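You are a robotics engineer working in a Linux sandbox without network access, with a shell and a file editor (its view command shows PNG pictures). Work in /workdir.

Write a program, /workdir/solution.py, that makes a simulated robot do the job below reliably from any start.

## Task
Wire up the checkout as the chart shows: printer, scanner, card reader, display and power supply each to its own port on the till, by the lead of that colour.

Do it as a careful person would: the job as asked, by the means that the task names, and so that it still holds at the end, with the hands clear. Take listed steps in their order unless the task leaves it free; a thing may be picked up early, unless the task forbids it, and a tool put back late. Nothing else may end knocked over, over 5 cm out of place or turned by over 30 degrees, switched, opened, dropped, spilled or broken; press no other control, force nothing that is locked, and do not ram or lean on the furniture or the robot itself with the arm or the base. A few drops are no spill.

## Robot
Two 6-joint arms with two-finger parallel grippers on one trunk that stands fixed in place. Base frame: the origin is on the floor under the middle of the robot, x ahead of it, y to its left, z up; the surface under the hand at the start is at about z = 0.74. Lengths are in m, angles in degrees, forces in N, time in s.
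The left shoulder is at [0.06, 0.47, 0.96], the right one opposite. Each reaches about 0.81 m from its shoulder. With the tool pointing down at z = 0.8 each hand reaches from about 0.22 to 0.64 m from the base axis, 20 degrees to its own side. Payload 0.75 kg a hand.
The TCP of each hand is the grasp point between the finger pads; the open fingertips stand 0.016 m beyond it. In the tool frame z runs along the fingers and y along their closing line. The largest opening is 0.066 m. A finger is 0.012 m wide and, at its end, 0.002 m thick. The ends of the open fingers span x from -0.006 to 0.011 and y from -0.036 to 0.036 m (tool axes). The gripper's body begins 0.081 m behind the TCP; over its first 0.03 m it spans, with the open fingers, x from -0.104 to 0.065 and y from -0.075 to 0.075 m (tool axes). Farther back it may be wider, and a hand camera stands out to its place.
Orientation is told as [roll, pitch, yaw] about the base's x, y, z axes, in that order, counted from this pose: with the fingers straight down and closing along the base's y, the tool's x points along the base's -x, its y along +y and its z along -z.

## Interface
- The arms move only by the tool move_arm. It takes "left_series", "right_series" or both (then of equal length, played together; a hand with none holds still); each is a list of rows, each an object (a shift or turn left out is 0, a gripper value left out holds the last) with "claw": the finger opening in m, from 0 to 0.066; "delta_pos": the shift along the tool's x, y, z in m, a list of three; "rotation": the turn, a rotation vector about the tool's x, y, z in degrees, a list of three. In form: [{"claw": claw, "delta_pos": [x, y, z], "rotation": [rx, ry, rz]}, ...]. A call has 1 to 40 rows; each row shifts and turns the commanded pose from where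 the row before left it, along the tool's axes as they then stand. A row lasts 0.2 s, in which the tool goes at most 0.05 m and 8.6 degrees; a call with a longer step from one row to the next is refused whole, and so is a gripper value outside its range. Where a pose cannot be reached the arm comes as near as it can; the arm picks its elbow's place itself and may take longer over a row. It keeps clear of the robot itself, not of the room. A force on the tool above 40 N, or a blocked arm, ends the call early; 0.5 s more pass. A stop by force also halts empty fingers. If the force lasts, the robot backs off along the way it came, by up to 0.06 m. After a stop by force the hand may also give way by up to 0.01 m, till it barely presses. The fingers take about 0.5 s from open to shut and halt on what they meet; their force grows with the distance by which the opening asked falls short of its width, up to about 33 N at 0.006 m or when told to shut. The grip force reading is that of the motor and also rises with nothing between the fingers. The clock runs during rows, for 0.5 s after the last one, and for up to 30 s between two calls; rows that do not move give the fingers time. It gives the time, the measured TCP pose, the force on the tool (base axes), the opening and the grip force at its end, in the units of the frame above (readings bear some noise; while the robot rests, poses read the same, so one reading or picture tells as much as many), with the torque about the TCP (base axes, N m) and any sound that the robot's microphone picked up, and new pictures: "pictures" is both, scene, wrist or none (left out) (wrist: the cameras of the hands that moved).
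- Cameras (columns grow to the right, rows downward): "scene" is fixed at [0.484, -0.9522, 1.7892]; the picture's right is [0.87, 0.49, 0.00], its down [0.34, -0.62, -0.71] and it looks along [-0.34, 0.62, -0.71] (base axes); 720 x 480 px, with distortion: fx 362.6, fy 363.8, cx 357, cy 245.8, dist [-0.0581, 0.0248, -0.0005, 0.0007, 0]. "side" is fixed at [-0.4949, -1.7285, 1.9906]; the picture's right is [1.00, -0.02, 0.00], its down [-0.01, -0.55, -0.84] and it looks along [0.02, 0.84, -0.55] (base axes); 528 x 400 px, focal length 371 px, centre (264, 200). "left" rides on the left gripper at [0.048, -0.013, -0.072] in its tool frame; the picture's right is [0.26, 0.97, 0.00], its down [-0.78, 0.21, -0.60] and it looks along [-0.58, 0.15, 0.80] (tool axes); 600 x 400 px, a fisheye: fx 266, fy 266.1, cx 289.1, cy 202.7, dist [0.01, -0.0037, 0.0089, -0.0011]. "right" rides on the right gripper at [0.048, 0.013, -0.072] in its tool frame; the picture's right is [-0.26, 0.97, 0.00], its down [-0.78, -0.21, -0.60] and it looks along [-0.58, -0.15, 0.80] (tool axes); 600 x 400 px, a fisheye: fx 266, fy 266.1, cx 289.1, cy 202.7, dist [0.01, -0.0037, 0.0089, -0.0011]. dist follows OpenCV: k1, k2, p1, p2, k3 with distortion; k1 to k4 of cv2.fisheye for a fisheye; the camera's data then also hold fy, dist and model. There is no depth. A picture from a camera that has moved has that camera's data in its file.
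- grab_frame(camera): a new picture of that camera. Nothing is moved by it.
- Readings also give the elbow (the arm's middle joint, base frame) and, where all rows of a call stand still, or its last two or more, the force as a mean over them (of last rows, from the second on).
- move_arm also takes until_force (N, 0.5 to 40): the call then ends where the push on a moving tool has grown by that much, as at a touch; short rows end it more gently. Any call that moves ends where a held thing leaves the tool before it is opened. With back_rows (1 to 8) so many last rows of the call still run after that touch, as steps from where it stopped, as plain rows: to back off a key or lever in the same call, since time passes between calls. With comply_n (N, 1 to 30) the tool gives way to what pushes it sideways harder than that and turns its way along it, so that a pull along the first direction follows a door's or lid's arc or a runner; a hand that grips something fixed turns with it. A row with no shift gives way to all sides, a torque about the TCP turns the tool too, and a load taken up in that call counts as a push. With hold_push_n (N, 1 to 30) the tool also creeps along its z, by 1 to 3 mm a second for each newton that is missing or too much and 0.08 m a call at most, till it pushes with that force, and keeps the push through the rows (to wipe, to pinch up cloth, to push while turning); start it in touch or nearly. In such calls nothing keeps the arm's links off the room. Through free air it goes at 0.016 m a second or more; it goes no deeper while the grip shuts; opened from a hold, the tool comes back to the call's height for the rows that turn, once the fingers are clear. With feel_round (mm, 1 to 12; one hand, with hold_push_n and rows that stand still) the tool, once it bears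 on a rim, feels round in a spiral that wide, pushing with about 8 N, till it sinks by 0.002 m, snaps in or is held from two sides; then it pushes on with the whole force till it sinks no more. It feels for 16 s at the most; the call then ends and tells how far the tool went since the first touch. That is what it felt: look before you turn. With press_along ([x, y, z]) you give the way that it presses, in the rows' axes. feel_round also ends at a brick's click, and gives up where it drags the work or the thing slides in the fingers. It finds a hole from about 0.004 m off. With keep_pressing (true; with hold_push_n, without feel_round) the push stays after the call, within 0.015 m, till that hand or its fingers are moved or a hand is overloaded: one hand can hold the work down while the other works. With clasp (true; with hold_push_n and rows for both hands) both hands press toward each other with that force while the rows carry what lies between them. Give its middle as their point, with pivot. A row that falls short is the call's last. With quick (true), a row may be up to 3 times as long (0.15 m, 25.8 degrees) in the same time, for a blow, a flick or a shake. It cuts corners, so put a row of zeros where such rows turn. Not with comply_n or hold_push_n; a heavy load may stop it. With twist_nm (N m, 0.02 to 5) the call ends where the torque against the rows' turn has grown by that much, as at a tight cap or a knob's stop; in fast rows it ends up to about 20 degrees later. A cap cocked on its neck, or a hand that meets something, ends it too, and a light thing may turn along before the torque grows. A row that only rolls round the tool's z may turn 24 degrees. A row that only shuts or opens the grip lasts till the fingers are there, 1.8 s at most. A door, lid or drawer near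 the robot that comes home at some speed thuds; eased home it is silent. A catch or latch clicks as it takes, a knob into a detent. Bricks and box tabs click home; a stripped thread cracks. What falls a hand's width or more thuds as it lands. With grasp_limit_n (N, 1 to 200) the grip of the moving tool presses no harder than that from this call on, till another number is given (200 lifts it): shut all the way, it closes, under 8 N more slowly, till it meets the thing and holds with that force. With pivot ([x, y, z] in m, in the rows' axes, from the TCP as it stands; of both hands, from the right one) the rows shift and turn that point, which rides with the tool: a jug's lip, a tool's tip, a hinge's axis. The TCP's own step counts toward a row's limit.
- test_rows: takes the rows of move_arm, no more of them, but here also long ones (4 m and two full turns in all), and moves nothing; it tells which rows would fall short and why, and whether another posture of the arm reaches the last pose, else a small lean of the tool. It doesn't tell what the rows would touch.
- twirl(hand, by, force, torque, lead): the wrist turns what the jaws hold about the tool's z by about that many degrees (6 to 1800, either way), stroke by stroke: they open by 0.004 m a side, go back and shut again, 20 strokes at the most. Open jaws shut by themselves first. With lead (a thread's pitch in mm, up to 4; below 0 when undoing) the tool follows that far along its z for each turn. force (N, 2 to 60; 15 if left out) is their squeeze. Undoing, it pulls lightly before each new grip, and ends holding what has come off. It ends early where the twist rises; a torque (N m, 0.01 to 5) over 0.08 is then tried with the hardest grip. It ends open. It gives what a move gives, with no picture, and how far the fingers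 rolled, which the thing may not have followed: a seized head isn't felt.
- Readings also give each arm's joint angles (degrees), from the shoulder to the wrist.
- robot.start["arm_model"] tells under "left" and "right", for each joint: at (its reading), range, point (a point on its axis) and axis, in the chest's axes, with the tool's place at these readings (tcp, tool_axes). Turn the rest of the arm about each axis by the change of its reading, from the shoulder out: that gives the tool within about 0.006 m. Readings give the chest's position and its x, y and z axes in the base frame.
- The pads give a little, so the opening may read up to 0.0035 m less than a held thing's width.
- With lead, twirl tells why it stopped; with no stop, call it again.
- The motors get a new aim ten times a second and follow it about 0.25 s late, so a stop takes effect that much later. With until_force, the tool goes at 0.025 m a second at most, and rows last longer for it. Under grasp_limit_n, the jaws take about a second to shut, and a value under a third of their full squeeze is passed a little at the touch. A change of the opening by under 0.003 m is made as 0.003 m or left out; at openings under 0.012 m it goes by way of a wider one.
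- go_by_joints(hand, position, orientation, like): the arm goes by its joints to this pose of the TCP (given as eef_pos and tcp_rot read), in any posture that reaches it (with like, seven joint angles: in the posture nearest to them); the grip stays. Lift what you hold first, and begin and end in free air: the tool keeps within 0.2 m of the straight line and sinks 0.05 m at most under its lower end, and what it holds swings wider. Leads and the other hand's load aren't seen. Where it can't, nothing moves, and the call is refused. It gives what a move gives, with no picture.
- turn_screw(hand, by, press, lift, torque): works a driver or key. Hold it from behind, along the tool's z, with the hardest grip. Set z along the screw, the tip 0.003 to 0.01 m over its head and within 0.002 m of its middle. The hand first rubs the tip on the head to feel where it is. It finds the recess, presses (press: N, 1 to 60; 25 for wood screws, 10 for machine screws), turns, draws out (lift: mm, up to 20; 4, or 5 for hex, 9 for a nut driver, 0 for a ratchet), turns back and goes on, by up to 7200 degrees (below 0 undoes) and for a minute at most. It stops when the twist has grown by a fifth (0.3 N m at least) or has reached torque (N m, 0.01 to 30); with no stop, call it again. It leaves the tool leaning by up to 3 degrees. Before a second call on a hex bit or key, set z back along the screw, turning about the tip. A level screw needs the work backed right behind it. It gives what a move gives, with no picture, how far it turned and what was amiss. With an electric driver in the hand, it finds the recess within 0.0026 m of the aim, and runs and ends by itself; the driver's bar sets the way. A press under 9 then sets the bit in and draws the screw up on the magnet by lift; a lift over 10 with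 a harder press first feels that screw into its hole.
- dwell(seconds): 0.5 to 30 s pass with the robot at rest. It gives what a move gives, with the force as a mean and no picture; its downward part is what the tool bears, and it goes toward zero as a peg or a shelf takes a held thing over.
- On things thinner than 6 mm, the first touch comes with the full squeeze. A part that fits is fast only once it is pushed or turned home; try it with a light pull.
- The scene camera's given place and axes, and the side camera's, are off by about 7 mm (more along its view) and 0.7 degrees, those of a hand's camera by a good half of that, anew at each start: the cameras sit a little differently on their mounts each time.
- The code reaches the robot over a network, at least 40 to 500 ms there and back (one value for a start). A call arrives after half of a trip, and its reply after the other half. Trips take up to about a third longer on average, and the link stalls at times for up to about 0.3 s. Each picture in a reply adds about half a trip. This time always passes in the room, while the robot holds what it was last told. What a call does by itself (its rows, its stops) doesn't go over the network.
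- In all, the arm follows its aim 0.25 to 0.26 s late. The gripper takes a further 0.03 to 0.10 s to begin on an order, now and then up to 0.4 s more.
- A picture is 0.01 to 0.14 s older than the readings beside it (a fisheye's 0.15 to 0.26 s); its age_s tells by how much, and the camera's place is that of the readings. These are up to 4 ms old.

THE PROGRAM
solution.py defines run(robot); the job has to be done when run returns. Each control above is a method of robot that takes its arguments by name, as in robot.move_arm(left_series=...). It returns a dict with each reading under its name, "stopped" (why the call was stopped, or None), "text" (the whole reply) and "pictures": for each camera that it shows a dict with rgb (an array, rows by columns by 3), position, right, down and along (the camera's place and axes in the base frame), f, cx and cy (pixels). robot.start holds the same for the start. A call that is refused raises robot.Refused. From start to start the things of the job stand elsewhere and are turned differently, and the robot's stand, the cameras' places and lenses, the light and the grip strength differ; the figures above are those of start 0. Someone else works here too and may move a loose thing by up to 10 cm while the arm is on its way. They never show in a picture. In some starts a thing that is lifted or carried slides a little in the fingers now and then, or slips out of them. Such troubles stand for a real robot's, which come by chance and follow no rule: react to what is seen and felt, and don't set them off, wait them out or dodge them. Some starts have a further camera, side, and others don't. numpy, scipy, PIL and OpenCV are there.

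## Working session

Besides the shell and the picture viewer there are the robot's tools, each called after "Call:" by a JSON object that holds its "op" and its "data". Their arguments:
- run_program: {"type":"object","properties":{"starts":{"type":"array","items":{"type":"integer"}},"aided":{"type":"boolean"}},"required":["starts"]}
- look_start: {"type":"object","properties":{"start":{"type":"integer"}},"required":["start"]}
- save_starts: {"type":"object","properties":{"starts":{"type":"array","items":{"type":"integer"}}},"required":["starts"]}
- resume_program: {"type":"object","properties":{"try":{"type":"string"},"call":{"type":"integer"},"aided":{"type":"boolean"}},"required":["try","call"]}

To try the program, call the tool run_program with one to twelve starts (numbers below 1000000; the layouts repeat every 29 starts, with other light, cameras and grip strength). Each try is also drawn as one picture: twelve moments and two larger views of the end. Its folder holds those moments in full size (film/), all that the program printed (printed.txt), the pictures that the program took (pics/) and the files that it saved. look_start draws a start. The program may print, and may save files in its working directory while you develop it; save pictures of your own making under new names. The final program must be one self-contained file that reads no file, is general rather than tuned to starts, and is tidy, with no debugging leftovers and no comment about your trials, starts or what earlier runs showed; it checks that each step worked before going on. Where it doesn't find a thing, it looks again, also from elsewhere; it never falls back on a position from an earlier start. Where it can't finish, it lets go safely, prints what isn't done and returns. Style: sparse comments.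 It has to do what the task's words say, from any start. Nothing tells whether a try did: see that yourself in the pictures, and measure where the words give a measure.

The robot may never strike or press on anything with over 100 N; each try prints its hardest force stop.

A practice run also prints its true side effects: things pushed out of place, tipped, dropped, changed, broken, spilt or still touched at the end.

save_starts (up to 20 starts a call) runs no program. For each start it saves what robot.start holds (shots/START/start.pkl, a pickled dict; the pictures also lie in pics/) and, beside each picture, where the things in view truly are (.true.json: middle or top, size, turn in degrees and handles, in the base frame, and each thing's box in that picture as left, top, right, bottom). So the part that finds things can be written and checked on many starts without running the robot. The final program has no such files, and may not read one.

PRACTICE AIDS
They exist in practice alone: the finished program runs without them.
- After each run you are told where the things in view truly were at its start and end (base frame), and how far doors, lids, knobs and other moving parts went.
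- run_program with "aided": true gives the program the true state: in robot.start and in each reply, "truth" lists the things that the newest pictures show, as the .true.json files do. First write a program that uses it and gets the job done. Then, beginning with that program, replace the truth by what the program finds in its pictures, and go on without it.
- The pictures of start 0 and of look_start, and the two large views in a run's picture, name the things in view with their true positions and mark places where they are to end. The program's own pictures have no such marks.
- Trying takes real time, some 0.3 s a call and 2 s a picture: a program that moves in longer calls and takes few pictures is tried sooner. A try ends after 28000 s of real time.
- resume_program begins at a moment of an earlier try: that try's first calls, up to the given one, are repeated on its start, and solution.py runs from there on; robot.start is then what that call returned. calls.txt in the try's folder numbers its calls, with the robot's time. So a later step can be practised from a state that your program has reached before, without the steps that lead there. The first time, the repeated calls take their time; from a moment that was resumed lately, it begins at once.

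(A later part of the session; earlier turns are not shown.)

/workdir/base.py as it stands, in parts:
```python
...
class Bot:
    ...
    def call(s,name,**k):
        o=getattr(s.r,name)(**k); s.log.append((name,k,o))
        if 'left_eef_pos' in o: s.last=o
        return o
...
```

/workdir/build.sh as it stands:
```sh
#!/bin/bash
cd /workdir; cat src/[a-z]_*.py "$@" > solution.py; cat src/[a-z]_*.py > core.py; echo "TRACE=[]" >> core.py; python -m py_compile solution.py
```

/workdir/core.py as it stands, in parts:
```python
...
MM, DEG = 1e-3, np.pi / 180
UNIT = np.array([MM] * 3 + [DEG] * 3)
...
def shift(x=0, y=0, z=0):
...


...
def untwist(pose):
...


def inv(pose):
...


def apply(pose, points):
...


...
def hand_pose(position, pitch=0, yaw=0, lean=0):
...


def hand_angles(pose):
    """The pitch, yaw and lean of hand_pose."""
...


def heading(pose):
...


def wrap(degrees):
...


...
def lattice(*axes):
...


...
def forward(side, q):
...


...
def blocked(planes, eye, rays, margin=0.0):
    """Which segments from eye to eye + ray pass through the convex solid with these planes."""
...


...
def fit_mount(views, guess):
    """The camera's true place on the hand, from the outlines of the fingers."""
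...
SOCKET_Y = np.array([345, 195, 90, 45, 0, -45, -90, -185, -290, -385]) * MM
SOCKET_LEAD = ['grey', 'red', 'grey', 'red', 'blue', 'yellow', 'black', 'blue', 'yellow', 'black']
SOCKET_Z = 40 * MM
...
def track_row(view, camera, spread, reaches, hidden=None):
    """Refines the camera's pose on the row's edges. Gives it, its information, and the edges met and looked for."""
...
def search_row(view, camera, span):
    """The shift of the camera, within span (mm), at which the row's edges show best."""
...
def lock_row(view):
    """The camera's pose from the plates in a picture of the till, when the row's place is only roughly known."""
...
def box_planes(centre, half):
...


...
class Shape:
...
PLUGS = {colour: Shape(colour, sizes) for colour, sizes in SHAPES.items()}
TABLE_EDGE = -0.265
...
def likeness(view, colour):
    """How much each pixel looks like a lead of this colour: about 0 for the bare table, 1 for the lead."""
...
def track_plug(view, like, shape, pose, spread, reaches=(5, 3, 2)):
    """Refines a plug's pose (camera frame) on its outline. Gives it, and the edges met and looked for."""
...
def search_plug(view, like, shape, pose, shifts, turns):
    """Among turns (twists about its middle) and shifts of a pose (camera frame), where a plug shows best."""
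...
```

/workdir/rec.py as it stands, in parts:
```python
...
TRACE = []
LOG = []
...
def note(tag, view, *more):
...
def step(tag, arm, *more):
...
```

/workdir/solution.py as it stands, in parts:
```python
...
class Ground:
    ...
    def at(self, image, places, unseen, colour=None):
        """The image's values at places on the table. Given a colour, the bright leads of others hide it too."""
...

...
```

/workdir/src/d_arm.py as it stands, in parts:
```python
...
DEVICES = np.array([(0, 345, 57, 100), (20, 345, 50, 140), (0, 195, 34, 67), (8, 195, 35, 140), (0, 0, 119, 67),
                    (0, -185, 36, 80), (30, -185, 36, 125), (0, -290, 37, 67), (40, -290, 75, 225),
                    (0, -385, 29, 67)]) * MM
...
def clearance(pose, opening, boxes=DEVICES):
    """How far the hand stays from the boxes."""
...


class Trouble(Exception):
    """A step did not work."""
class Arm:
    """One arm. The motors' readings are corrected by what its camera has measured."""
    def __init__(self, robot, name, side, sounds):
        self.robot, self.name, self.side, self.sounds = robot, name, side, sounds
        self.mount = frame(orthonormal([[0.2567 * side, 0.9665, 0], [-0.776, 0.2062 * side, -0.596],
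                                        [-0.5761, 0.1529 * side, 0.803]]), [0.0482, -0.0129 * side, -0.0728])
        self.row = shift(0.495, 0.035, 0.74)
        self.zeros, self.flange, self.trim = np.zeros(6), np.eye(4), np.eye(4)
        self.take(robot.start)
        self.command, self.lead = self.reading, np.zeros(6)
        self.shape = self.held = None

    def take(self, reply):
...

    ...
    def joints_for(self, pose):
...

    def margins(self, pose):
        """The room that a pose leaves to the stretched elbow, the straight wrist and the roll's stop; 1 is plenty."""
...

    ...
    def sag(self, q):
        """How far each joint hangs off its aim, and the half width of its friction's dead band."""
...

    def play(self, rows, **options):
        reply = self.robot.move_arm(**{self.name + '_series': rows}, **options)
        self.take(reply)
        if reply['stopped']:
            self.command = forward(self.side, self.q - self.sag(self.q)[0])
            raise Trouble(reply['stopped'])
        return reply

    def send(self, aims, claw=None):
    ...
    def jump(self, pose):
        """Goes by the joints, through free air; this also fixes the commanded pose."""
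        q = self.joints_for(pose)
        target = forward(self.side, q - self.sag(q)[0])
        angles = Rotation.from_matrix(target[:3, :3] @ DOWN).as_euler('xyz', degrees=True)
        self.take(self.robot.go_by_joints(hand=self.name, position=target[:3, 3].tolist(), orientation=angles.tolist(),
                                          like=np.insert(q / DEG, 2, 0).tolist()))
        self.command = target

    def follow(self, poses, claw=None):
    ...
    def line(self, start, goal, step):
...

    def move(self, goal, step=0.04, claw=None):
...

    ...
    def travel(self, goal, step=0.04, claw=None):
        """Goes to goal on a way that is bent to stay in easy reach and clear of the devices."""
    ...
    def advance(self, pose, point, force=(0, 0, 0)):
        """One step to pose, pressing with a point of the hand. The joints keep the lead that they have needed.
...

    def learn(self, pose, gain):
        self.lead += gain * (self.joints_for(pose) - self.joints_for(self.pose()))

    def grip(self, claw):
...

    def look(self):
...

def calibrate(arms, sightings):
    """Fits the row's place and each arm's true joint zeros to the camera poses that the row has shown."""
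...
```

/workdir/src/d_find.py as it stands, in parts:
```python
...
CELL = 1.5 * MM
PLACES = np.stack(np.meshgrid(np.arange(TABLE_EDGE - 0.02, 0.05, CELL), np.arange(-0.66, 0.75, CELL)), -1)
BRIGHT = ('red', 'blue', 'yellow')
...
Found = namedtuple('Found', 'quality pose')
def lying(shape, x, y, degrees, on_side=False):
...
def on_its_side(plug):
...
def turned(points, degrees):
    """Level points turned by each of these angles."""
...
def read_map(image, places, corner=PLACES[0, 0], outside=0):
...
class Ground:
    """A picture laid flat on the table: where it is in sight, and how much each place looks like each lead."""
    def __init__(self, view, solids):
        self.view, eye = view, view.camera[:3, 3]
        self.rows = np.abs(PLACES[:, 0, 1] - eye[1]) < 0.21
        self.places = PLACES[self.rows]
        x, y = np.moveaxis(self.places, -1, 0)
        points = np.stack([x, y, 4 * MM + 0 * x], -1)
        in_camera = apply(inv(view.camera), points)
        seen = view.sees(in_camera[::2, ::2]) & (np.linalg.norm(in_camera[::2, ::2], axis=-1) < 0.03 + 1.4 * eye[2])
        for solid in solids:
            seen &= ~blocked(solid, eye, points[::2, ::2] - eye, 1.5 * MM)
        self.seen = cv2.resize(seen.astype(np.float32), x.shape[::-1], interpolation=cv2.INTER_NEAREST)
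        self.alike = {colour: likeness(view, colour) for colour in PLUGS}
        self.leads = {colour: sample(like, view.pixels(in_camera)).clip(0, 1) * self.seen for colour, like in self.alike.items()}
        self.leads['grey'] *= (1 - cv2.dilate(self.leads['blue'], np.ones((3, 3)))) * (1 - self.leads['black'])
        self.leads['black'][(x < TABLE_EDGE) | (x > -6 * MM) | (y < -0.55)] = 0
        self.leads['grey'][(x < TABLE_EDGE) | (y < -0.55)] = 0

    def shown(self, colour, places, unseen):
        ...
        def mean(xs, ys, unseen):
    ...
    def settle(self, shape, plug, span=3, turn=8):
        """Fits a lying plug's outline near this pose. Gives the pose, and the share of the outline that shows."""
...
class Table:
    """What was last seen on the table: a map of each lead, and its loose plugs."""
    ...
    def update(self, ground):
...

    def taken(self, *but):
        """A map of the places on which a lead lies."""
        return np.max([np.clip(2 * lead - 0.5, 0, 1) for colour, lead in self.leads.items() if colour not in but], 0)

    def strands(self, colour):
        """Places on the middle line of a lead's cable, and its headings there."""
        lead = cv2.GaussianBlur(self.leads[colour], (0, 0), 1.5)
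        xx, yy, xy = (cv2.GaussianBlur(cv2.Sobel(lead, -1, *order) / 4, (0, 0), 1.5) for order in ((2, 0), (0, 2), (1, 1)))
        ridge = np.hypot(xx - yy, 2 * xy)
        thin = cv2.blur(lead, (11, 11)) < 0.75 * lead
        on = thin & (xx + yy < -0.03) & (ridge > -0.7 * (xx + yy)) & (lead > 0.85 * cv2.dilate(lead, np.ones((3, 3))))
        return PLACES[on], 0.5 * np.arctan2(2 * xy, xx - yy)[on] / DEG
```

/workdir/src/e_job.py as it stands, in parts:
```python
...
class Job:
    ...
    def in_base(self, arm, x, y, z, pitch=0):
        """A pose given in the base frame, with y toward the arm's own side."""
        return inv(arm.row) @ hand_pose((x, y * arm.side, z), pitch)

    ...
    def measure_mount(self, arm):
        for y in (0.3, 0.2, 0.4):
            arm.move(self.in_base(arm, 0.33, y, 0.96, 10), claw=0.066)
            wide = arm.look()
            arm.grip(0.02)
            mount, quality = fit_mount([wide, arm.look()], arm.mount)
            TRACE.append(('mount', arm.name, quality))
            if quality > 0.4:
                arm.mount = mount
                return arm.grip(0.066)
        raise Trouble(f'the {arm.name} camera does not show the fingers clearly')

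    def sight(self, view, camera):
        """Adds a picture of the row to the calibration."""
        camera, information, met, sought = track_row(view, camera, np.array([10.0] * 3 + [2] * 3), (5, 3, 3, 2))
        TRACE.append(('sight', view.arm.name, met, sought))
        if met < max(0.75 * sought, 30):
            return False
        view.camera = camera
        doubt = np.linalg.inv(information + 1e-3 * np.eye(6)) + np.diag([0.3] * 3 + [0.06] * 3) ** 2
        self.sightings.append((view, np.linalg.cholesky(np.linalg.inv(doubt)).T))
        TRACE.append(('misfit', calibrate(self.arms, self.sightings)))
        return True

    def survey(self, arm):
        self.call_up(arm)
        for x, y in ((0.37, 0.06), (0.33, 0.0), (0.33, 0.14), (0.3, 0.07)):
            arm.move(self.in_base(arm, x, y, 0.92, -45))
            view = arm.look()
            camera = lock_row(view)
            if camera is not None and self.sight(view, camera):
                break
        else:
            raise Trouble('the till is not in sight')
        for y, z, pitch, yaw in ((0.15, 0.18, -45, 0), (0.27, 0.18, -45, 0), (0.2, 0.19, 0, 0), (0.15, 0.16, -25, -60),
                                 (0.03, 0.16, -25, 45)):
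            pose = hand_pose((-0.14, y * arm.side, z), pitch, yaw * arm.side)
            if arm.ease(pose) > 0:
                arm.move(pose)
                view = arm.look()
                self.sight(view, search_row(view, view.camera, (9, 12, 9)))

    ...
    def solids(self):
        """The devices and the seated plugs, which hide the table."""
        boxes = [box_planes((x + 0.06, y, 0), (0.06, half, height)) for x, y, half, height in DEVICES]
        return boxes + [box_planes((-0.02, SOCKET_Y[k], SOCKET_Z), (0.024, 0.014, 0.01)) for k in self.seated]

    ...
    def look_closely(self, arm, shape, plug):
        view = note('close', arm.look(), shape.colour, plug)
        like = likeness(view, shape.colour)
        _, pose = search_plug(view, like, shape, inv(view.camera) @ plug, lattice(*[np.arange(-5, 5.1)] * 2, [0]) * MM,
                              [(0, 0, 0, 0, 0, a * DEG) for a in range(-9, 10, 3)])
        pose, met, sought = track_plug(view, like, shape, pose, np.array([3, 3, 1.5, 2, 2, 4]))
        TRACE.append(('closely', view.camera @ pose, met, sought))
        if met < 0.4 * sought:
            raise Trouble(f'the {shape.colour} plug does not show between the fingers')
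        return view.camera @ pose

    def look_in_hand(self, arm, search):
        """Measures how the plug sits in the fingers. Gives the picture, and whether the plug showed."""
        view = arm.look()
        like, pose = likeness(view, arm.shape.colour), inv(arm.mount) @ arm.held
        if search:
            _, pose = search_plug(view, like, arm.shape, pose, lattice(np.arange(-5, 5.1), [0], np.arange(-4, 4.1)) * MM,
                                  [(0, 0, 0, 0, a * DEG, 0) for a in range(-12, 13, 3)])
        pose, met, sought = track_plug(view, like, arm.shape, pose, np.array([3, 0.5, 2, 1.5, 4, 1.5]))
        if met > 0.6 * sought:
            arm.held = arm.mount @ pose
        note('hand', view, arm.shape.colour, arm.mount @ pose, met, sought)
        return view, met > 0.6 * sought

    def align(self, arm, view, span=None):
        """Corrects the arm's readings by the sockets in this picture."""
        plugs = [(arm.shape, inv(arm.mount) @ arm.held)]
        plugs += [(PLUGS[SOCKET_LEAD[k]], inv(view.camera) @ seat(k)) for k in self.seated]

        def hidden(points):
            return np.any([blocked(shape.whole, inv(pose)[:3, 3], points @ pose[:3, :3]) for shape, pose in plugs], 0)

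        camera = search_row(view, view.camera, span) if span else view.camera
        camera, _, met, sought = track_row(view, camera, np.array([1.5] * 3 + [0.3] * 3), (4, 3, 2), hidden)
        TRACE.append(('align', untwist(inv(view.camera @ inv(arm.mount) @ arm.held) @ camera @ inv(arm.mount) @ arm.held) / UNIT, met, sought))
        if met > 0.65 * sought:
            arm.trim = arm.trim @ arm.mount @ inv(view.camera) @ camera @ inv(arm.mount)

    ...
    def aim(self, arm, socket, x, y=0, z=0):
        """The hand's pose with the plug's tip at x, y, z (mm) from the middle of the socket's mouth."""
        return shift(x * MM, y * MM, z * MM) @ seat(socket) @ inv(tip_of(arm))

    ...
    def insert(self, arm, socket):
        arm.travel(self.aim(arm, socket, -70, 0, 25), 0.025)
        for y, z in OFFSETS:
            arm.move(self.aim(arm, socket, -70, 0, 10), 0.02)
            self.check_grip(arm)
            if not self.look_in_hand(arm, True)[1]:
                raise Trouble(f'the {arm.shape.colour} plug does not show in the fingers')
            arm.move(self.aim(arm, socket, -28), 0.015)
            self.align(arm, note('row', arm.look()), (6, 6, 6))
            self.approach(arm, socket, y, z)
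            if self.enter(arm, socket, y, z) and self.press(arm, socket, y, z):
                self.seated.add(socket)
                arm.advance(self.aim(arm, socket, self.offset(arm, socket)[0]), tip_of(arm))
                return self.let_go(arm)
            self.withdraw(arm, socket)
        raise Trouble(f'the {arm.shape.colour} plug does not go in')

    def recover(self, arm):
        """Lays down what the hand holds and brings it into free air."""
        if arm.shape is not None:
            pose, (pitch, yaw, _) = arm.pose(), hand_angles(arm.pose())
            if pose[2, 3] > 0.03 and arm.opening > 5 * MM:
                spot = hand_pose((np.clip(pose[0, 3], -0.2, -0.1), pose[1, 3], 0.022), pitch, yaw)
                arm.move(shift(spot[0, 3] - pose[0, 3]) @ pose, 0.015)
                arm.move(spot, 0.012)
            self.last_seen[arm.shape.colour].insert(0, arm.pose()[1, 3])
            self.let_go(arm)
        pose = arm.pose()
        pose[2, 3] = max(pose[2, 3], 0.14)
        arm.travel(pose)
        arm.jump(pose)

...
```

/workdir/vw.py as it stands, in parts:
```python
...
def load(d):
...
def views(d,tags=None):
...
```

View /workdir/v/a.png

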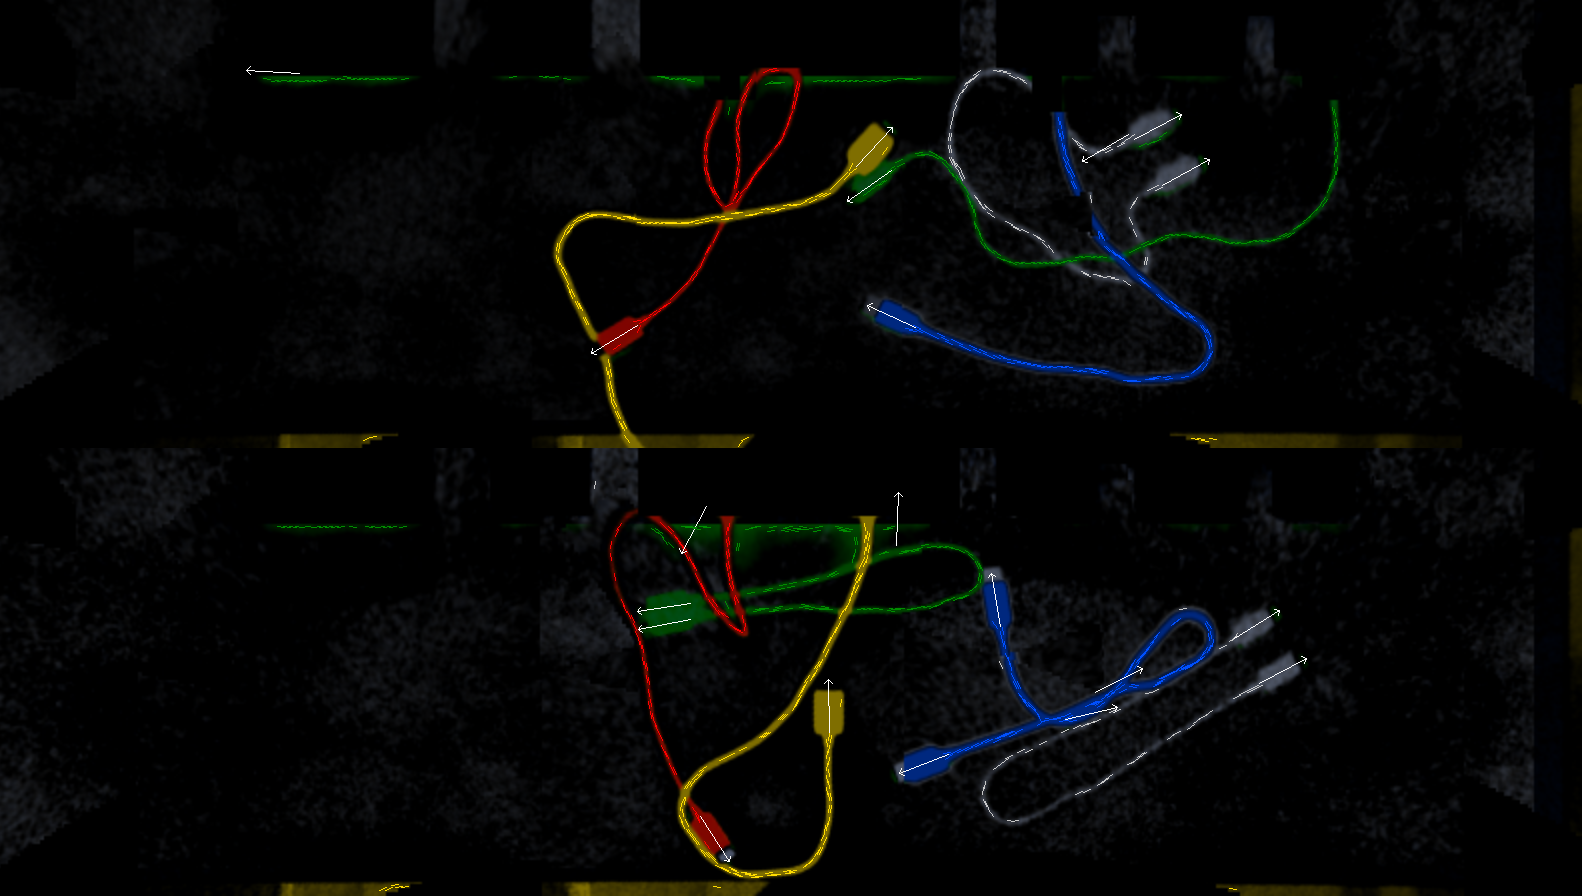

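```bash
cd /workdir && python - <<'E'
s=open('src/d_find.py').read()
s=s.replace("np.arange(TABLE_EDGE - 0.02, 0.05, CELL), np.arange(-0.66, 0.75, CELL)","np.arange(TABLE_EDGE, 0.05, CELL), np.arange(-0.555, 0.7, CELL)")
s=s.replace("""        self.leads['black'][(x < TABLE_EDGE) | (x > -6 * MM) | (y < -0.55)] = 0
        self.leads['grey'][(x < TABLE_EDGE) | (y < -0.55)] = 0
""","""        self.leads['black'][x > -6 * MM] = 0
""")
s=s.replace("        return PLACES[on], 0.5","        on &= PLACES[..., 0] < -0.02\n        return PLACES[on], 0.5")
open('src/d_find.py','w').write(s)

s=open('src/d_arm.py').read()
s=s.replace("""    def play(self, rows, **options):
        reply = self.robot.move_arm(**{self.name + '_series': rows}, **options)
        self.take(reply)
        if reply['stopped']:
            self.command = forward(self.side, self.q - self.sag(self.q)[0])
            raise Trouble(reply['stopped'])
        return reply
""","""    def call(self, control, **arguments):
        try:
            reply = control(**arguments)
        except self.robot.Refused as refusal:
            raise Trouble(str(refusal))
        self.take(reply)
        if reply['stopped']:
            self.command, self.astray = forward(self.side, self.q - self.sag(self.q)[0]), True
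            raise Trouble(reply['stopped'])
        return reply

    def play(self, rows, **options):
        return self.call(self.robot.move_arm, **{self.name + '_series': rows}, **options)
""")
s=s.replace("""        self.take(self.robot.go_by_joints(hand=self.name, position=target[:3, 3].tolist(), orientation=angles.tolist(),
                                          like=np.insert(q / DEG, 2, 0).tolist()))
        self.command = target
""","""        self.call(self.robot.go_by_joints, hand=self.name, position=target[:3, 3].tolist(), orientation=angles.tolist(),
                  like=np.insert(q / DEG, 2, 0).tolist())
        self.command, self.astray = target, False
""")
s=s.replace("        self.command, self.lead = self.reading, np.zeros(6)\n","        self.command, self.lead, self.astray = self.reading, np.zeros(6), True\n")
s=s.replace("""    def learn(self, pose, gain):""","""    def relax(self):
        self.lead = np.zeros(6)
        self.advance(self.pose(), np.eye(4))

    def learn(self, pose, gain):""")
open('src/d_arm.py','w').write(s)
E
cp src/e_job.py src_v2/e_job_old.py
cat > src/e_plan.py <<'E'


# ---- Plans ----

FINGERTIP = np.array([4.2, 0, 15.3]) * MM
PITCHES = (-25, -30, -35, -20, -15)
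CABLE = Shape('cable', (0, 2.2, 2.2, 2.2, 0, 0, 0, 0, 0, 0))
FREE_END = 0.09
Hold = namedtuple('Hold', 'arm pitch lean turn')
Plan = namedtuple('Plan', 'merit shape pose hold drop')
NO_PLAN = Plan(-np.inf, None, None, None, None)


def best(plans):
    return max(plans, key=lambda plan: plan.merit, default=NO_PLAN)


def seat(socket):
    return shift(0, SOCKET_Y[socket], SOCKET_Z)


def breadth(shape, pose):
    return 2 * shape.half[1 + on_its_side(pose)]


def grasp_pose(shape, pose, hold):
    """The hand's pose with its fingertips beside the middle of a lying thing, just off the table."""
    tip = apply(pose, shape.centre)
    tip[2] = 0.4 * min(shape.half_height, 5.2 * MM) + 4.8 * MM * abs(np.sin(hold.pitch * DEG))
    tip[2] += (breadth(shape, pose) / 2 + 5 * MM) * abs(np.sin(hold.lean * DEG))
    return hand_pose(tip, hold.pitch, heading(pose) + hold.turn, hold.lean) @ shift(*-FINGERTIP)


def held_pose(shape, hold):
    """Where a plug sits in the hand once the pads have squared it."""
    plug = lying(shape, 0, 0, 0)
    return inv(grasp_pose(shape, plug, hold._replace(lean=0))) @ plug


def ease_of_grasp(shape, pose, hold):
    grasp = grasp_pose(shape, pose, hold)
    if clearance(grasp, breadth(shape, pose) + 8 * MM) < 2 * MM:
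        return -1
    return hold.arm.ease(grasp, shift(z=0.06) @ grasp)


def ease_of_insertion(shape, socket, hold):
    home = seat(socket) @ inv(held_pose(shape, hold))
    return hold.arm.ease(home, shift(-0.04) @ home)


def merit(hold, ease):
    return np.sqrt(ease) - abs(hold.lean) / 40 - abs(hold.pitch + 25) / 60 - abs(hold.turn) / 900 if ease > 0 else -np.inf


def crowding(taken, shape, pose):
    """How much of the fingers' room beside a thing is taken."""
    beside = breadth(shape, pose) / 2 + np.arange(1, 8, 1.5) * MM
    zone = lattice(np.arange(-6, 7, 1.5) * MM, np.r_[beside, -beside])
    return read_map(taken, apply(pose, shape.centre)[:2] + turned(zone, heading(pose))).mean()


class Planner:
    """Finds ways to bring a plug to one socket."""

    def __init__(self, arms, table, socket, anchor):
        self.arms, self.table, self.socket, self.anchor = arms, table, socket, anchor
        self.shape = PLUGS[SOCKET_LEAD[socket]]
        holds = [Hold(arm, pitch, 0, 0) for arm in arms for pitch in PITCHES]
        self.takers = [(hold, ease) for hold in holds for ease in [ease_of_insertion(self.shape, socket, hold)] if ease > 0]

    def direct(self, plug, leans=(0, 10, -10, 20, -20)):
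        """A hold in which the plug can go straight into the socket."""
        if on_its_side(plug):
            return NO_PLAN
        return best(Plan(merit(hold, min(ease, ease_of_grasp(self.shape, plug, hold))), self.shape, plug, hold, None)
                    for upright, ease in self.takers for hold in (upright._replace(lean=lean) for lean in leans))

    def spots(self, shape, pose, chance):
        """Places to lay a thing on, each with its cost and the pose that the plug will have; the cheapest come first."""
        taken, ahead = self.table.taken(), FREE_END * (shape is CABLE)
        footprint = lattice(np.arange(-42, 13, 3), np.arange(-18, 19, 3)) * MM
        spots = []
        for x, y, degrees in lattice(np.arange(-0.2, -0.05, 0.02), np.arange(-0.36, 0.37, 0.03), np.arange(-90, 91, 30)):
            spot = lying(shape, x, y, degrees)
            plug = lying(self.shape, *apply(spot, (ahead, 0, 0))[:2], degrees)
            way = np.linalg.norm((spot - pose)[:2, 3])
            if self.anchor is not None:
                slack = max(np.linalg.norm(pose[:2, 3] - self.anchor), 0.15) if ahead else 0.3
                if np.linalg.norm(spot[:2, 3] - self.anchor) > slack:
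                    continue
            cost = 5 * abs(plug[0, 3] + 0.11) + abs(wrap(degrees - heading(pose))) / 600 + way + chance()
            if ahead:
                cost += 8 * max(FREE_END - way, 0)
            spots.append((cost + 4 * read_map(taken, plug[:2, 3] + turned(footprint, degrees)).mean(), spot, plug))
        return sorted(spots, key=lambda entry: entry[0])

    def relay(self, shape, pose, chance, roll=0):
        """A hold, and a bare spot to lay the thing on from which the plug can be taken to the socket.

        A plug that lies on its side is let go with the hand leaning by roll, so that it tips over.
        """
        pitches, leans = ((0, -12, 12), (0,)) if shape is CABLE else ((-25, -35, -12, 0), (0, 10, -10, 20, -20))
        holds = [Hold(*choice) for choice in product(self.arms, pitches, leans, (0, 180))]
        givers = [(hold, ease) for hold in holds for ease in [ease_of_grasp(shape, pose, hold)] if ease > 0]
        givers, plan = sorted(givers, key=lambda pair: -merit(*pair))[:12], NO_PLAN
        for cost, spot, plug in self.spots(shape, pose, chance) if givers else ():
            if 2 - cost < plan.merit:
                break
            taking = self.direct(plug, (0,)).merit - cost
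            for hold, ease in givers:
                if taking + merit(hold, ease) > plan.merit:
                    drop = grasp_pose(shape, spot, hold._replace(lean=roll * (-1 if hold.turn else 1)))
                    if clearance(drop, 0.025) > 5 * MM:
                        ease = min(ease, hold.arm.ease(drop, shift(z=0.06) @ drop))
                        plan = best([plan, Plan(taking + merit(hold, ease), shape, pose, hold, drop)])
        return plan

    def tug(self, plug, chance):
        """A way to move a plug by its cable. Without a plug in sight, the cable is taken where it gets out of sight."""
        places, headings = self.table.strands(self.shape.colour)
        if len(places) < 10:
            return NO_PLAN
        if plug is not None:
            end = apply(plug, (-0.04, 0, 0))[:2]
        else:
            ends = places[places[:, 0] < TABLE_EDGE + 0.012]
            ends = ends if len(ends) and chance() < 0.3 else places
            away = np.linalg.norm(ends - (places.mean(0) if self.anchor is None else self.anchor), axis=1)
            end = ends[np.argmax(away * [1 + chance() for _ in away])]
        taken, grips = self.table.taken(self.shape.colour), []
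        for place, degrees in zip(places[::3], headings[::3]):
            ahead, aside = turned(end - place, -degrees)
            pose = lying(CABLE, *place, degrees + 180 * (ahead < 0))
            cost = 15 * abs(abs(ahead) - 0.035) + 25 * abs(aside) + 4 * crowding(taken, CABLE, pose) + chance()
            if place[0] > TABLE_EDGE + 0.012:
                grips.append((cost, pose))
        for _, pose in sorted(grips, key=lambda grip: grip[0])[:60:4]:
            plan = self.relay(CABLE, pose, chance)
            if plan.hold:
                return plan
        return NO_PLAN
E
cat > src/f_job.py <<'E'


# ---- The job ----

# The sockets in turn. Of two loose plugs, 1 takes the one nearer to the devices and -1 the other.
ORDER = [(2, -1), (0, 1), (9, 1), (6, 1), (7, 1), (4, 1), (5, -1), (8, 1), (1, 1), (3, 1)]
LOOKOUTS = [(-0.09, -0.42), (-0.2, -0.3), (-0.09, -0.14), (-0.2, 0), (-0.09, 0.14), (-0.2, 0.3), (-0.09, 0.42)]
OFFSETS = [(0, 0), (0, 0), (0, -1.2), (0, 1.2), (1.2, 0), (-1.2, 0)]
CLEAR, DOUBTFUL = 2.2, 1.7
STROKE = 6


def tip_of(arm):
    return arm.held @ shift(arm.shape.nose)


class Job:
    def __init__(self, robot):
        self.sounds, self.table, self.random = [], Table(), np.random.default_rng(0)
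        self.arms = [Arm(robot, 'left', 1, self.sounds), Arm(robot, 'right', -1, self.sounds)]
        self.sightings, self.seated, self.at_work = [], set(), set()
        self.failures, self.roll = np.zeros(len(SOCKET_Y)), 60

    # -- Getting ready --

    def in_base(self, arm, x, y, z, pitch=0):
        """A pose given in the base frame, with y toward the arm's own side."""
        return inv(arm.row) @ hand_pose((x, y * arm.side, z), pitch)

    def park(self, arm):
        if arm in self.at_work:
            arm.travel(self.in_base(arm, 0.3, 0.4, 0.98))
            self.at_work.remove(arm)

    def call_up(self, arm):
        for other in self.arms:
            if other is not arm:
                self.park(other)
        self.at_work.add(arm)

    def measure_mount(self, arm):
        for y in (0.3, 0.2, 0.4):
            arm.move(self.in_base(arm, 0.33, y, 0.96, 10), claw=0.066)
            wide = arm.look()
            arm.grip(0.02)
            mount, quality = fit_mount([wide, arm.look()], arm.mount)
            TRACE.append(('mount', arm.name, quality))  # dev
            if quality > 0.4:
                arm.mount = mount
                return arm.grip(0.066)
        raise Trouble(f'the {arm.name} camera does not show the fingers clearly')

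    def sight(self, view, camera):
        """Adds a picture of the row to the calibration."""
        camera, information, met, sought = track_row(view, camera, np.array([10.0] * 3 + [2] * 3), (5, 3, 3, 2))
        TRACE.append(('sight', view.arm.name, met, sought))  # dev
        if met < max(0.75 * sought, 30):
            return False
        view.camera = camera
        doubt = np.linalg.inv(information + 1e-3 * np.eye(6)) + np.diag([0.3] * 3 + [0.06] * 3) ** 2
        self.sightings.append((view, np.linalg.cholesky(np.linalg.inv(doubt)).T))
        calibrate(self.arms, self.sightings)
        return True

    def survey(self, arm):
        self.call_up(arm)
        for x, y in ((0.37, 0.06), (0.33, 0.0), (0.33, 0.14), (0.3, 0.07)):
            arm.move(self.in_base(arm, x, y, 0.92, -45))
            view = arm.look()
            camera = lock_row(view)
            if camera is not None and self.sight(view, camera):
                break
        else:
            raise Trouble('the till is not in sight')
        for y, z, pitch, yaw in ((0.15, 0.18, -45, 0), (0.27, 0.18, -45, 0), (0.2, 0.19, 0, 0), (0.15, 0.16, -25, -60),
                                 (0.03, 0.16, -25, 45)):
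            pose = hand_pose((-0.14, y * arm.side, z), pitch, yaw * arm.side)
            if arm.ease(pose) > 0:
                arm.move(pose)
                view = arm.look()
                self.sight(view, search_row(view, view.camera, (9, 12, 9)))

    def prepare(self):
        for arm in self.arms:
            arm.jump(self.in_base(arm, 0.33, 0.3, 0.98))
        for arm in self.arms:
            self.measure_mount(arm)
        for arm in self.arms:
            self.survey(arm)
        TRACE.append(('cal', self.arms[0].row, [(a.zeros, a.flange, a.mount) for a in self.arms]))  # dev

    # -- Looking for plugs --

    def solids(self):
        """The devices and the seated plugs, which hide the table."""
        boxes = [box_planes((x + 0.06, y, 0), (0.06, half, height)) for x, y, half, height in DEVICES]
        return boxes + [box_planes((-0.02, SOCKET_Y[k], SOCKET_Z), (0.024, 0.014, 0.01)) for k in self.seated]

    def scan(self, arm):
        ground = Ground(arm.look(), self.solids())
        self.table.update(ground)
        return ground

    def look_down(self, x, y, z=0.2):
        """Scans the table around x, y with the arm that is at work, if it gets there easily."""
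        pose = hand_pose((x, y, z))
        arm = max(self.arms, key=lambda arm: min(arm.margins(pose)[0], 0.8) + 0.5 * (arm in self.at_work))
        self.call_up(arm)
        arm.travel(pose, claw=0.066)
        ground = self.scan(arm)
        note('down', ground.view, y)  # dev

    def loose(self, colour, quality):
        count = 2 - sum(SOCKET_LEAD[k] == colour for k in self.seated)
        plugs = [plug.pose for plug in self.table.plugs[colour] if plug.quality > quality]
        return plugs[:count], count

    def find(self, colour):
        """The loose plugs of a lead: where they were last seen, else from all around."""
        looked = []
        lead = self.table.leads[colour].clip(0.5, None) - 0.5
        last = [plug.pose[1, 3] for plug in self.table.plugs[colour]] + [np.sum(lead * PLACES[..., 1]) / (lead.sum() + 1e-9)]
        lookouts = sorted(LOOKOUTS, key=lambda at: -abs(at[1] - last[0]))
        while True:
            for plug in self.loose(colour, DOUBTFUL)[0]:
                if all(np.linalg.norm(plug[:2, 3] - at) > 0.05 for at in looked):
                    looked.append(plug[:2, 3])
                    x, y, _ = apply(plug, (-0.02, 0, 0))
                    self.look_down(np.clip(x - 0.01, -0.24, -0.075), y, 0.14)
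                    break
            else:
                plugs, count = self.loose(colour, CLEAR)
                if len(plugs) == count:
                    return plugs
                if not lookouts:
                    return self.loose(colour, DOUBTFUL)[0]
                self.look_down(*lookouts.pop())

    def look_in_hand(self, arm, search):
        """Measures how the plug sits in the fingers. Gives the picture, and whether the plug showed."""
        view, shape = arm.look(), arm.shape
        like, starts = likeness(view, shape.colour), [inv(arm.mount) @ arm.held]
        shifts = lattice(np.arange(-7, 7.1), [0], np.arange(-4, 4.1)) * MM
        for pitch in (0, -7, 7, -14, 14, -21, 21) if search else ():
            starts.append(search_plug(view, like, shape, starts[0], shifts, [(0, 0, 0, 0, pitch * DEG, 0)])[1])
        fits = [track_plug(view, like, shape, start, np.array([3, 0.5, 2, 1.5, 4, 1.5])) for start in starts]
        pose, met, sought = max(fits, key=lambda fit: fit[1] / max(fit[2], 30))
        note('hand', view, shape.colour, arm.mount @ pose, met, sought)  # dev
        shows = met > 0.5 * max(sought, 30)
        if shows and (search or shape.colour != 'black'):
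            arm.held = arm.mount @ pose
        return view, shows

    def align(self, arm, view, span=None):
        """Corrects the arm's readings by the sockets in this picture."""
        plugs = [(PLUGS[SOCKET_LEAD[k]], inv(view.camera) @ seat(k)) for k in self.seated]
        if arm.shape:
            plugs.append((arm.shape, inv(arm.mount) @ arm.held))

        def hidden(points):
            return np.any([blocked(shape.whole, inv(pose)[:3, 3], points @ pose[:3, :3]) for shape, pose in plugs], 0)

        camera = search_row(view, view.camera, span) if span else view.camera
        camera, _, met, sought = track_row(view, camera, np.array([1.5] * 3 + [0.3] * 3), (4, 3, 2), hidden)
        TRACE.append(('align', untwist(inv(view.camera @ inv(arm.mount)) @ camera @ inv(arm.mount)) / UNIT, met, sought))  # dev
        if met > 0.65 * sought:
            arm.trim = arm.trim @ arm.mount @ inv(view.camera) @ camera @ inv(arm.mount)
            view.camera = camera

    # -- Handling plugs --

    def pick(self, shape, pose, hold):
        arm, width = hold.arm, breadth(shape, pose)
        self.call_up(arm)

        def above(height, *openings):
            goal = shift(z=height) @ grasp_pose(shape, pose, hold)
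            return goal, next((o for o in openings if clearance(goal, o) > 4 * MM), width + 8 * MM)

        goal, claw = above(0.06, 0.066, 0.045)
        arm.travel(goal, claw=claw)
        ground = self.scan(arm)
        note('hover', ground.view, shape.colour, pose)  # dev
        if shape is not CABLE:
            near = [plug.pose for plug in self.table.plugs[shape.colour] if np.linalg.norm((plug.pose - pose)[:2, 3]) < 0.015
                    and abs(wrap(heading(plug.pose) - heading(pose))) < 20 and on_its_side(plug.pose) == on_its_side(pose)]
            if not near:
                raise Trouble(f'the {shape.colour} plug does not lie as it was seen')
            pose = near[0]
            goal, claw = above(0.025, width + 0.022)
            arm.move(goal, claw=claw)
            close = Ground(arm.look(), [])
            pose, share = close.settle(shape, pose, 4)
            note('close', close.view, shape.colour, pose, share)  # dev
            if share < 0.3:
                raise Trouble(f'the {shape.colour} plug does not show between the fingers')
        crowded = crowding(self.table.taken(shape.colour), shape, pose) > 0.08
        goal, claw = above(0, width + (0.007 if crowded else 0.012))
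        if claw < arm.opening - 3 * MM:
            arm.grip(claw)
        arm.move(goal, 0.008)
        TRACE.append(('grasp', untwist(inv(goal) @ arm.pose()) / UNIT, crowded))  # dev
        arm.grip(0)
        arm.shape, arm.held, arm.width = shape, held_pose(shape, hold), width
        self.check_grip(arm)
        arm.move(shift(z=0.12 if shape is CABLE else 0.06) @ goal, 0.015)
        self.check_grip(arm)

    def check_grip(self, arm):
        TRACE.append(('opening', arm.opening, arm.width))  # dev
        if not -(3.5 if arm.shape is CABLE else 2.5) * MM < arm.opening - arm.width < 1 * MM:
            raise Trouble(f'the fingers do not hold the {arm.shape.colour} by its sides')

    def let_go(self, arm):
        arm.grip(min(arm.opening + 0.01, 0.066))
        pose = arm.pose()
        arm.shape, arm.trim = None, np.eye(4)
        arm.move(shift(*-0.015 * pose[:3, 2]) @ shift(z=0.045) @ arm.pose(), 0.015)

    def lay_down(self, arm, colour, drop):
        if arm.shape is CABLE:
            end = drop @ arm.held
            arm.travel(shift(*0.06 * end[:3, 0]) @ shift(z=0.12) @ drop, 0.02)
        else:
            arm.travel(shift(z=0.06) @ drop, 0.025)
        arm.move(shift(z=1 * MM) @ drop, 0.012)
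        self.expect(colour, arm.pose() @ arm.held)
        self.let_go(arm)

    def expect(self, colour, pose):
        self.table.plugs[colour].insert(0, Found(DOUBTFUL + 0.01, pose))

    def aim(self, arm, socket, x, y=0, z=0):
        """The hand's pose with the plug's tip at x, y, z (mm) from the middle of the socket's mouth."""
        return shift(x * MM, y * MM, z * MM) @ seat(socket) @ inv(tip_of(arm))

    def offset(self, arm, socket):
        return (inv(seat(socket)) @ arm.pose() @ tip_of(arm))[:3, 3] / MM

    def approach(self, arm, socket, y, z):
        """Brings the tip into the mouth in small steps, which teach each joint the lead that it needs."""
        way = arm.joints_for(self.aim(arm, socket, 0)) - arm.joints_for(self.aim(arm, socket, -10))
        arm.lead = arm.sag(arm.q)[1] * np.clip(way / (0.2 * DEG), -1, 1)
        for allowed in (0.9, 1.1, np.inf):
            arm.move(self.aim(arm, socket, -22, y, z), 0.006)
            for x in (-18, -15, -12, -9, -6, -3):
                arm.advance(self.aim(arm, socket, x, y, z), tip_of(arm))
                miss = np.hypot(*self.offset(arm, socket)[1:] - [y, z])
                arm.learn(self.aim(arm, socket, x, y, z), 0.5 * (x > -18))
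                step('a', arm, self.offset(arm, socket))  # dev
                if x == -9 and allowed < 1:
                    self.align(arm, self.look_in_hand(arm, False)[0])
            if miss < allowed:
                break
        for x in (-1, 1, 3):
            arm.advance(self.aim(arm, socket, x, y, z), tip_of(arm))
            step('e', arm, self.offset(arm, socket))  # dev

    def press(self, arm, socket, y=0, z=0):
        """Pushes ever harder while keeping the hand in line. Tells whether the plug snapped home."""
        tight, side = arm.shape.nose / MM - STROKE, np.zeros(2)
        heard = len(self.sounds)
        try:
            for force in (2, 4, 6, 9, 12, 15, 18, 21, 24, 27, 30, 32, 32, 32):
                depth, *off = self.offset(arm, socket) - [0, y, z]
                if depth < tight + 1.5 and np.hypot(*off) > 3.5 or force > 15 and depth < tight - 1.2:
                    break
                if force > 9:
                    side = np.clip(side - 0.7 * np.array(off), -5, 5)
                used = arm.advance(self.aim(arm, socket, depth + 0.5, y, z), tip_of(arm), np.r_[force, side])
                step('p', arm, self.offset(arm, socket), used, 0, self.sounds[heard:])  # dev
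                if 'snap' in self.sounds[heard:]:
                    break
        except Trouble as trouble:
            TRACE.append(('info', 'stop', str(trouble)[:60], self.sounds[heard:]))  # dev
            pass
        arm.relax()
        return 'snap' in self.sounds[heard:]

    def withdraw(self, arm, socket):
        """Draws the plug out of the mouth with a moderate pull. Tells whether it came."""
        for force in range(0, 19, 3):
            depth = self.offset(arm, socket)[0]
            if depth < -0.5:
                return True
            arm.advance(self.aim(arm, socket, depth - 3), tip_of(arm), (-force, 0, 0))
            step('w', arm, self.offset(arm, socket))  # dev
        arm.relax()
        return False

    def regrip(self, hold, socket):
        """Takes a new hold on a plug that sticks in its socket."""
        arm = hold.arm
        depth = min(self.offset(arm, socket)[0], arm.shape.nose / MM)
        arm.grip(arm.width + 0.01)
        arm.held = held_pose(arm.shape, hold._replace(pitch=hand_angles(arm.pose())[0]))
        arm.move(self.aim(arm, socket, depth - 6), 0.004)
        arm.move(self.aim(arm, socket, depth), 0.002)
        arm.grip(0)
        self.check_grip(arm)
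        self.align(arm, self.look_in_hand(arm, True)[0])

    def insert(self, hold, socket):
        arm = hold.arm
        arm.travel(self.aim(arm, socket, -90, 0, 20), 0.025)
        for y, z in OFFSETS:
            arm.move(self.aim(arm, socket, -90), 0.02)
            if arm.astray:
                arm.jump(self.aim(arm, socket, -90))
            self.check_grip(arm)
            if not self.look_in_hand(arm, True)[1] and arm.shape.colour != 'black':
                raise Trouble(f'the {arm.shape.colour} plug does not show in the fingers')
            home = self.aim(arm, socket, arm.shape.nose / MM)
            if arm.ease(home) < -0.3 or clearance(home, arm.opening) < 1 * MM:
                raise Trouble(f'the {arm.shape.colour} plug has shifted in the fingers')
            arm.move(self.aim(arm, socket, -28), 0.015)
            view = arm.look()
            note('row', view)  # dev
            self.align(arm, view, (6, 6, 6))
            self.approach(arm, socket, y, z)
            for _ in range(3):
                if self.press(arm, socket, y, z):
                    TRACE.append(('seated', socket))  # dev
                    self.seated.add(socket)
                    self.let_go(arm)
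                    note('seat', arm.look(), socket)  # dev
                    return
                note('stuck', arm.look(), arm.shape.colour, arm.held)  # dev
                if self.offset(arm, socket)[0] < arm.shape.nose / MM - STROKE + 2.5 and self.withdraw(arm, socket):
                    break
                self.regrip(hold, socket)
                y = z = 0
            else:
                if not self.withdraw(arm, socket):
                    self.let_go(arm)
                    raise Trouble(f'the {SOCKET_LEAD[socket]} plug sticks halfway')
        raise Trouble(f'the {arm.shape.colour} plug does not go in')

    def recover(self, arm, colour):
        """Lays down what the hand holds and brings it into free air."""
        arm.relax()
        if arm.shape is not None:
            pose, (pitch, yaw, _) = arm.pose(), hand_angles(arm.pose())
            if pose[2, 3] > 0.03 and arm.opening > 1 * MM:
                spot = hand_pose((np.clip(pose[0, 3], -0.18, -0.12), pose[1, 3], 0.022), pitch, yaw)
                arm.move(shift(spot[0, 3] - pose[0, 3]) @ pose, 0.015)
                arm.move(spot, 0.012)
            self.expect(colour, arm.pose() @ arm.held)
            self.let_go(arm)
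        pose = arm.pose()
        pose[2, 3] = max(pose[2, 3], 0.14)
        arm.travel(pose)
        arm.jump(arm.pose())

    def choose(self, socket, nearer):
        """The next step toward filling a socket."""
        colour, failures = SOCKET_LEAD[socket], self.failures[socket]
        plugs = self.find(colour)
        anchor = next((np.array([-0.04, SOCKET_Y[k]]) for k in self.seated if SOCKET_LEAD[k] == colour), None)
        planner, shape, taken = Planner(self.arms, self.table, socket, anchor), PLUGS[colour], self.table.taken(colour)

        def chance():
            return self.random.random() * min(0.15 * failures, 0.6)

        plans = []
        for rank, plug in enumerate(sorted(plugs, key=lambda plug: -nearer * plug[0, 3])):
            plan = planner.direct(plug)
            if plan.merit < 0.1:
                relay = planner.relay(shape, plug, chance, self.roll * on_its_side(plug))
                plan = best([plan, relay._replace(merit=relay.merit / 4 - 0.4)])
            plans.append(plan._replace(merit=plan.merit - 0.7 * rank - 3 * crowding(taken, shape, plug) + chance()))
        plan = best(plans)
        if plan.merit < -1.2 or failures % 4 == 3:
            tug = planner.tug(plugs[self.random.integers(len(plugs))] if plugs else None, chance)
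            plan = tug if tug.hold else plan
        if not plan.hold:
            raise Trouble(f'no loose {colour} plug is in reach')
        return plan

    def work_on(self, socket, nearer):
        """Takes one plug a step further: into the socket, or to where it can be taken to the socket."""
        plan = self.choose(socket, nearer)
        TRACE.append(('plan', socket, plan.hold[1:], plan.hold.arm.name, plan.merit, plan.pose, plan.shape.colour, plan.drop, len(LOG)))  # dev
        self.pick(plan.shape, plan.pose, plan.hold)
        colour = SOCKET_LEAD[socket]
        self.table.plugs[colour] = [plug for plug in self.table.plugs[colour]
                                    if np.linalg.norm((plug.pose - plan.pose)[:2, 3]) > 0.012]
        if plan.drop is None:
            return self.insert(plan.hold, socket)
        if on_its_side(plan.pose):
            self.roll = -self.roll
        self.lay_down(plan.hold.arm, colour, plan.drop)

    def wire(self):
        for x, y in LOOKOUTS:
            self.look_down(x, y)
        for steps in (6, 4):
            for socket, nearer in ORDER:
                for _ in range(steps):
                    if socket in self.seated:
                        break
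                    try:
                        self.work_on(socket, nearer)
                    except Trouble as trouble:
                        TRACE.append(('trouble', socket, str(trouble)))  # dev
                        self.failures[socket] += 1
                        for arm in self.at_work:
                            for _ in range(3):
                                try:
                                    self.recover(arm, SOCKET_LEAD[socket])
                                    break
                                except Trouble as trouble:
                                    TRACE.append(('trouble', socket, 'recover ' + str(trouble)))  # dev
                    if LOG[-1][2]['time_s'] > LIMIT: return  # dev


def run(robot):
    job = Job(robot)
    job.prepare()
    job.wire()
    for x, y in LOOKOUTS:  # dev
        job.look_down(x, y)  # dev
    for arm in job.arms:
        job.park(arm)
    print('seated', len(job.seated))
E
rm src/e_job.py
sed -i 's/        self.shape = self.held = None/        self.shape = self.held = self.width = None/' src/d_arm.py
cat > x5.py <<'E'


LIMIT = 1500
ORDERS = [[(2, -1), (0, 1), (9, 1), (6, 1), (7, 1), (4, 1), (5, -1), (8, 1), (1, 1), (3, 1)],
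          [(9, 1), (6, 1), (1, 1), (3, 1), (0, 1), (2, 1), (7, 1), (4, 1), (5, -1), (8, 1)],
          [(6, -1), (9, 1), (7, 1), (4, 1), (2, 1), (0, 1), (5, -1), (8, 1), (1, -1), (3, 1)]]
_plain = run
def run(robot):
    n = int(robot.start['left_eef_pos'][0] * 1e4 + robot.start['right_eef_pos'][1] * 1e4) % 3
    ORDER[:] = ORDERS[n]; TRACE.append(('info', 'order', n))
    _plain(robot)
E
cat rec.py | head -20; ./build.sh x5.py rec.py; python - <<'E'
import pickle
L=pickle.load(open('/workdir/runs/013_start29/log.pkl','rb'))
print([k for k in L[100][2]]); print(L[100][2]['time_s'])
E
```

```text
import pickle as _pk
TRACE = []
LOG = []
class Rec:
    def __init__(s,r): s.r=r; s.start=r.start; s.Refused=r.Refused; s.log=LOG; LOG.append(('start',{},r.start))
    def __getattr__(s,n):
        def f(**k):
            o=getattr(s.r,n)(**k); s.log.append((n,k,o)); return o
        return f
def note(tag, view, *more):
    view.truth = LOG[-1][2].get('truth', [])
    TRACE.append(('view', tag, view.arm.name, len(LOG) - 1, view.camera, view.opening, *more)); return view
def step(tag, arm, *more):
    TRACE.append(('step', tag, len(LOG) - 1, arm.force, *more))
_run=run
def run(robot):
    r=Rec(robot)
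    try: _run(r)
['stopped', 'text', 'time_s', 'left_eef_pos', 'left_tcp_rot', 'left_wrist_force', 'left_moment', 'left_opening', 'left_finger_force', 'left_joint angles', 'left_elbow', 'right_eef_pos', 'right_tcp_rot', 'right_wrist_force', 'right_moment', 'right_opening', 'right_finger_force', 'right_joint angles', 'right_elbow', "left joints allow a turn about the tool's z of", 'chest position', 'chest axes', 'head pan, tilt', 'truth', 'pictures']
177.2
```

```bash
cd /workdir && python - <<'E'
s=open('src/f_job.py').read()
s=s.replace("""        arm.travel(goal, claw=claw)
        ground = self.scan(arm)
""","""        arm.travel(goal, claw=claw)
        self.table.forget(pose)
        ground = self.scan(arm)
""")
s=s.replace("""        self.table.plugs[colour] = [plug for plug in self.table.plugs[colour]
                                    if np.linalg.norm((plug.pose - plan.pose)[:2, 3]) > 0.012]
""","""        self.table.forget(plan.pose)
""")
open('src/f_job.py','w').write(s)
s=open('src/d_find.py').read()
s=s.replace('''    def taken(self''','''    def forget(self, pose):
        for plugs in self.plugs.values():
            plugs[:] = [plug for plug in plugs if np.linalg.norm((plug.pose - pose)[:2, 3]) > 0.01]

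    def taken(self''')
open('src/d_find.py','w').write(s)
E
./build.sh x5.py rec.py; python -m pyflakes solution.py 2>&1 | head
cat > g3.py <<'E'
from vw import *
import time
class R: pass
def P(p): return None if p is None else f'({p[0,3]*1000:.0f},{p[1,3]*1000:.0f},{p[2,3]*1000:.0f},{heading(p):.0f})'
for d in sys.argv[1:]:
    L,T=load(d); r=R(); r.start=L[0][2]; job=Job(r); cal=[t for t in T if t[0]=='cal'][0]
    for a,c in zip(job.arms,cal[2]): a.row=cal[1]; a.zeros,a.flange,a.mount=c
    for v in list(views(d,['down']))[-7:]:
        job.seated=set(v.seated); job.table.update(Ground(v,job.solids()))
    job.look_down=lambda *a:None
    print(d,job.seated)
    for k in range(10):
        for f in (0,3):
            if k in job.seated: continue
            job.failures[k]=f; t=time.time()
            try: p=job.choose(k,1); print(k,f,p.shape.colour,round(p.merit,2),p.hold.arm.name,p.hold[1:],P(p.pose),p.drop is not None and (P(p.drop@held_pose(p.shape,p.hold)),hand_angles(p.drop).round()),round(time.time()-t,1))
            except Trouble as e: print(k,f,e,round(time.time()-t,1))
E
python g3.py runs/013_start29 runs/013_start41
```

```text
python3.13: No module named pyflakes
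runs/013_start29 {9, 3, 7}
0 0 grey -0.18 right (-25, 0, 0) (-40,-278,5,-62) ('(-100,-90,5,-30)', array([-25., -30.,   0.])) 0.5Traceback (most recent call last):
  File "/workdir/g3.py", line 16, in <module>
    try: p=job.choose(k,1); print(k,f,p.shape.colour,round(p.merit,2),p.hold.arm.name,p.hold[1:],P(p.pose),p.drop is not None and (P(p.drop@held_pose(p.shape,p.hold)),hand_angles(p.drop).round()),round(time.time()-t,1))
           ~~~~~~~~~~^^^^^
  File "/workdir/core.py", line 1445, in choose
    tug = planner.tug(plugs[self.random.integers(len(plugs))] if plugs else None, chance)
  File "/workdir/core.py", line 1061, in tug
    ahead, aside = turned(end - place, -degrees)
    ^^^^^^^^^^^^
ValueError: not enough values to unpack (expected 2, got 1)
```

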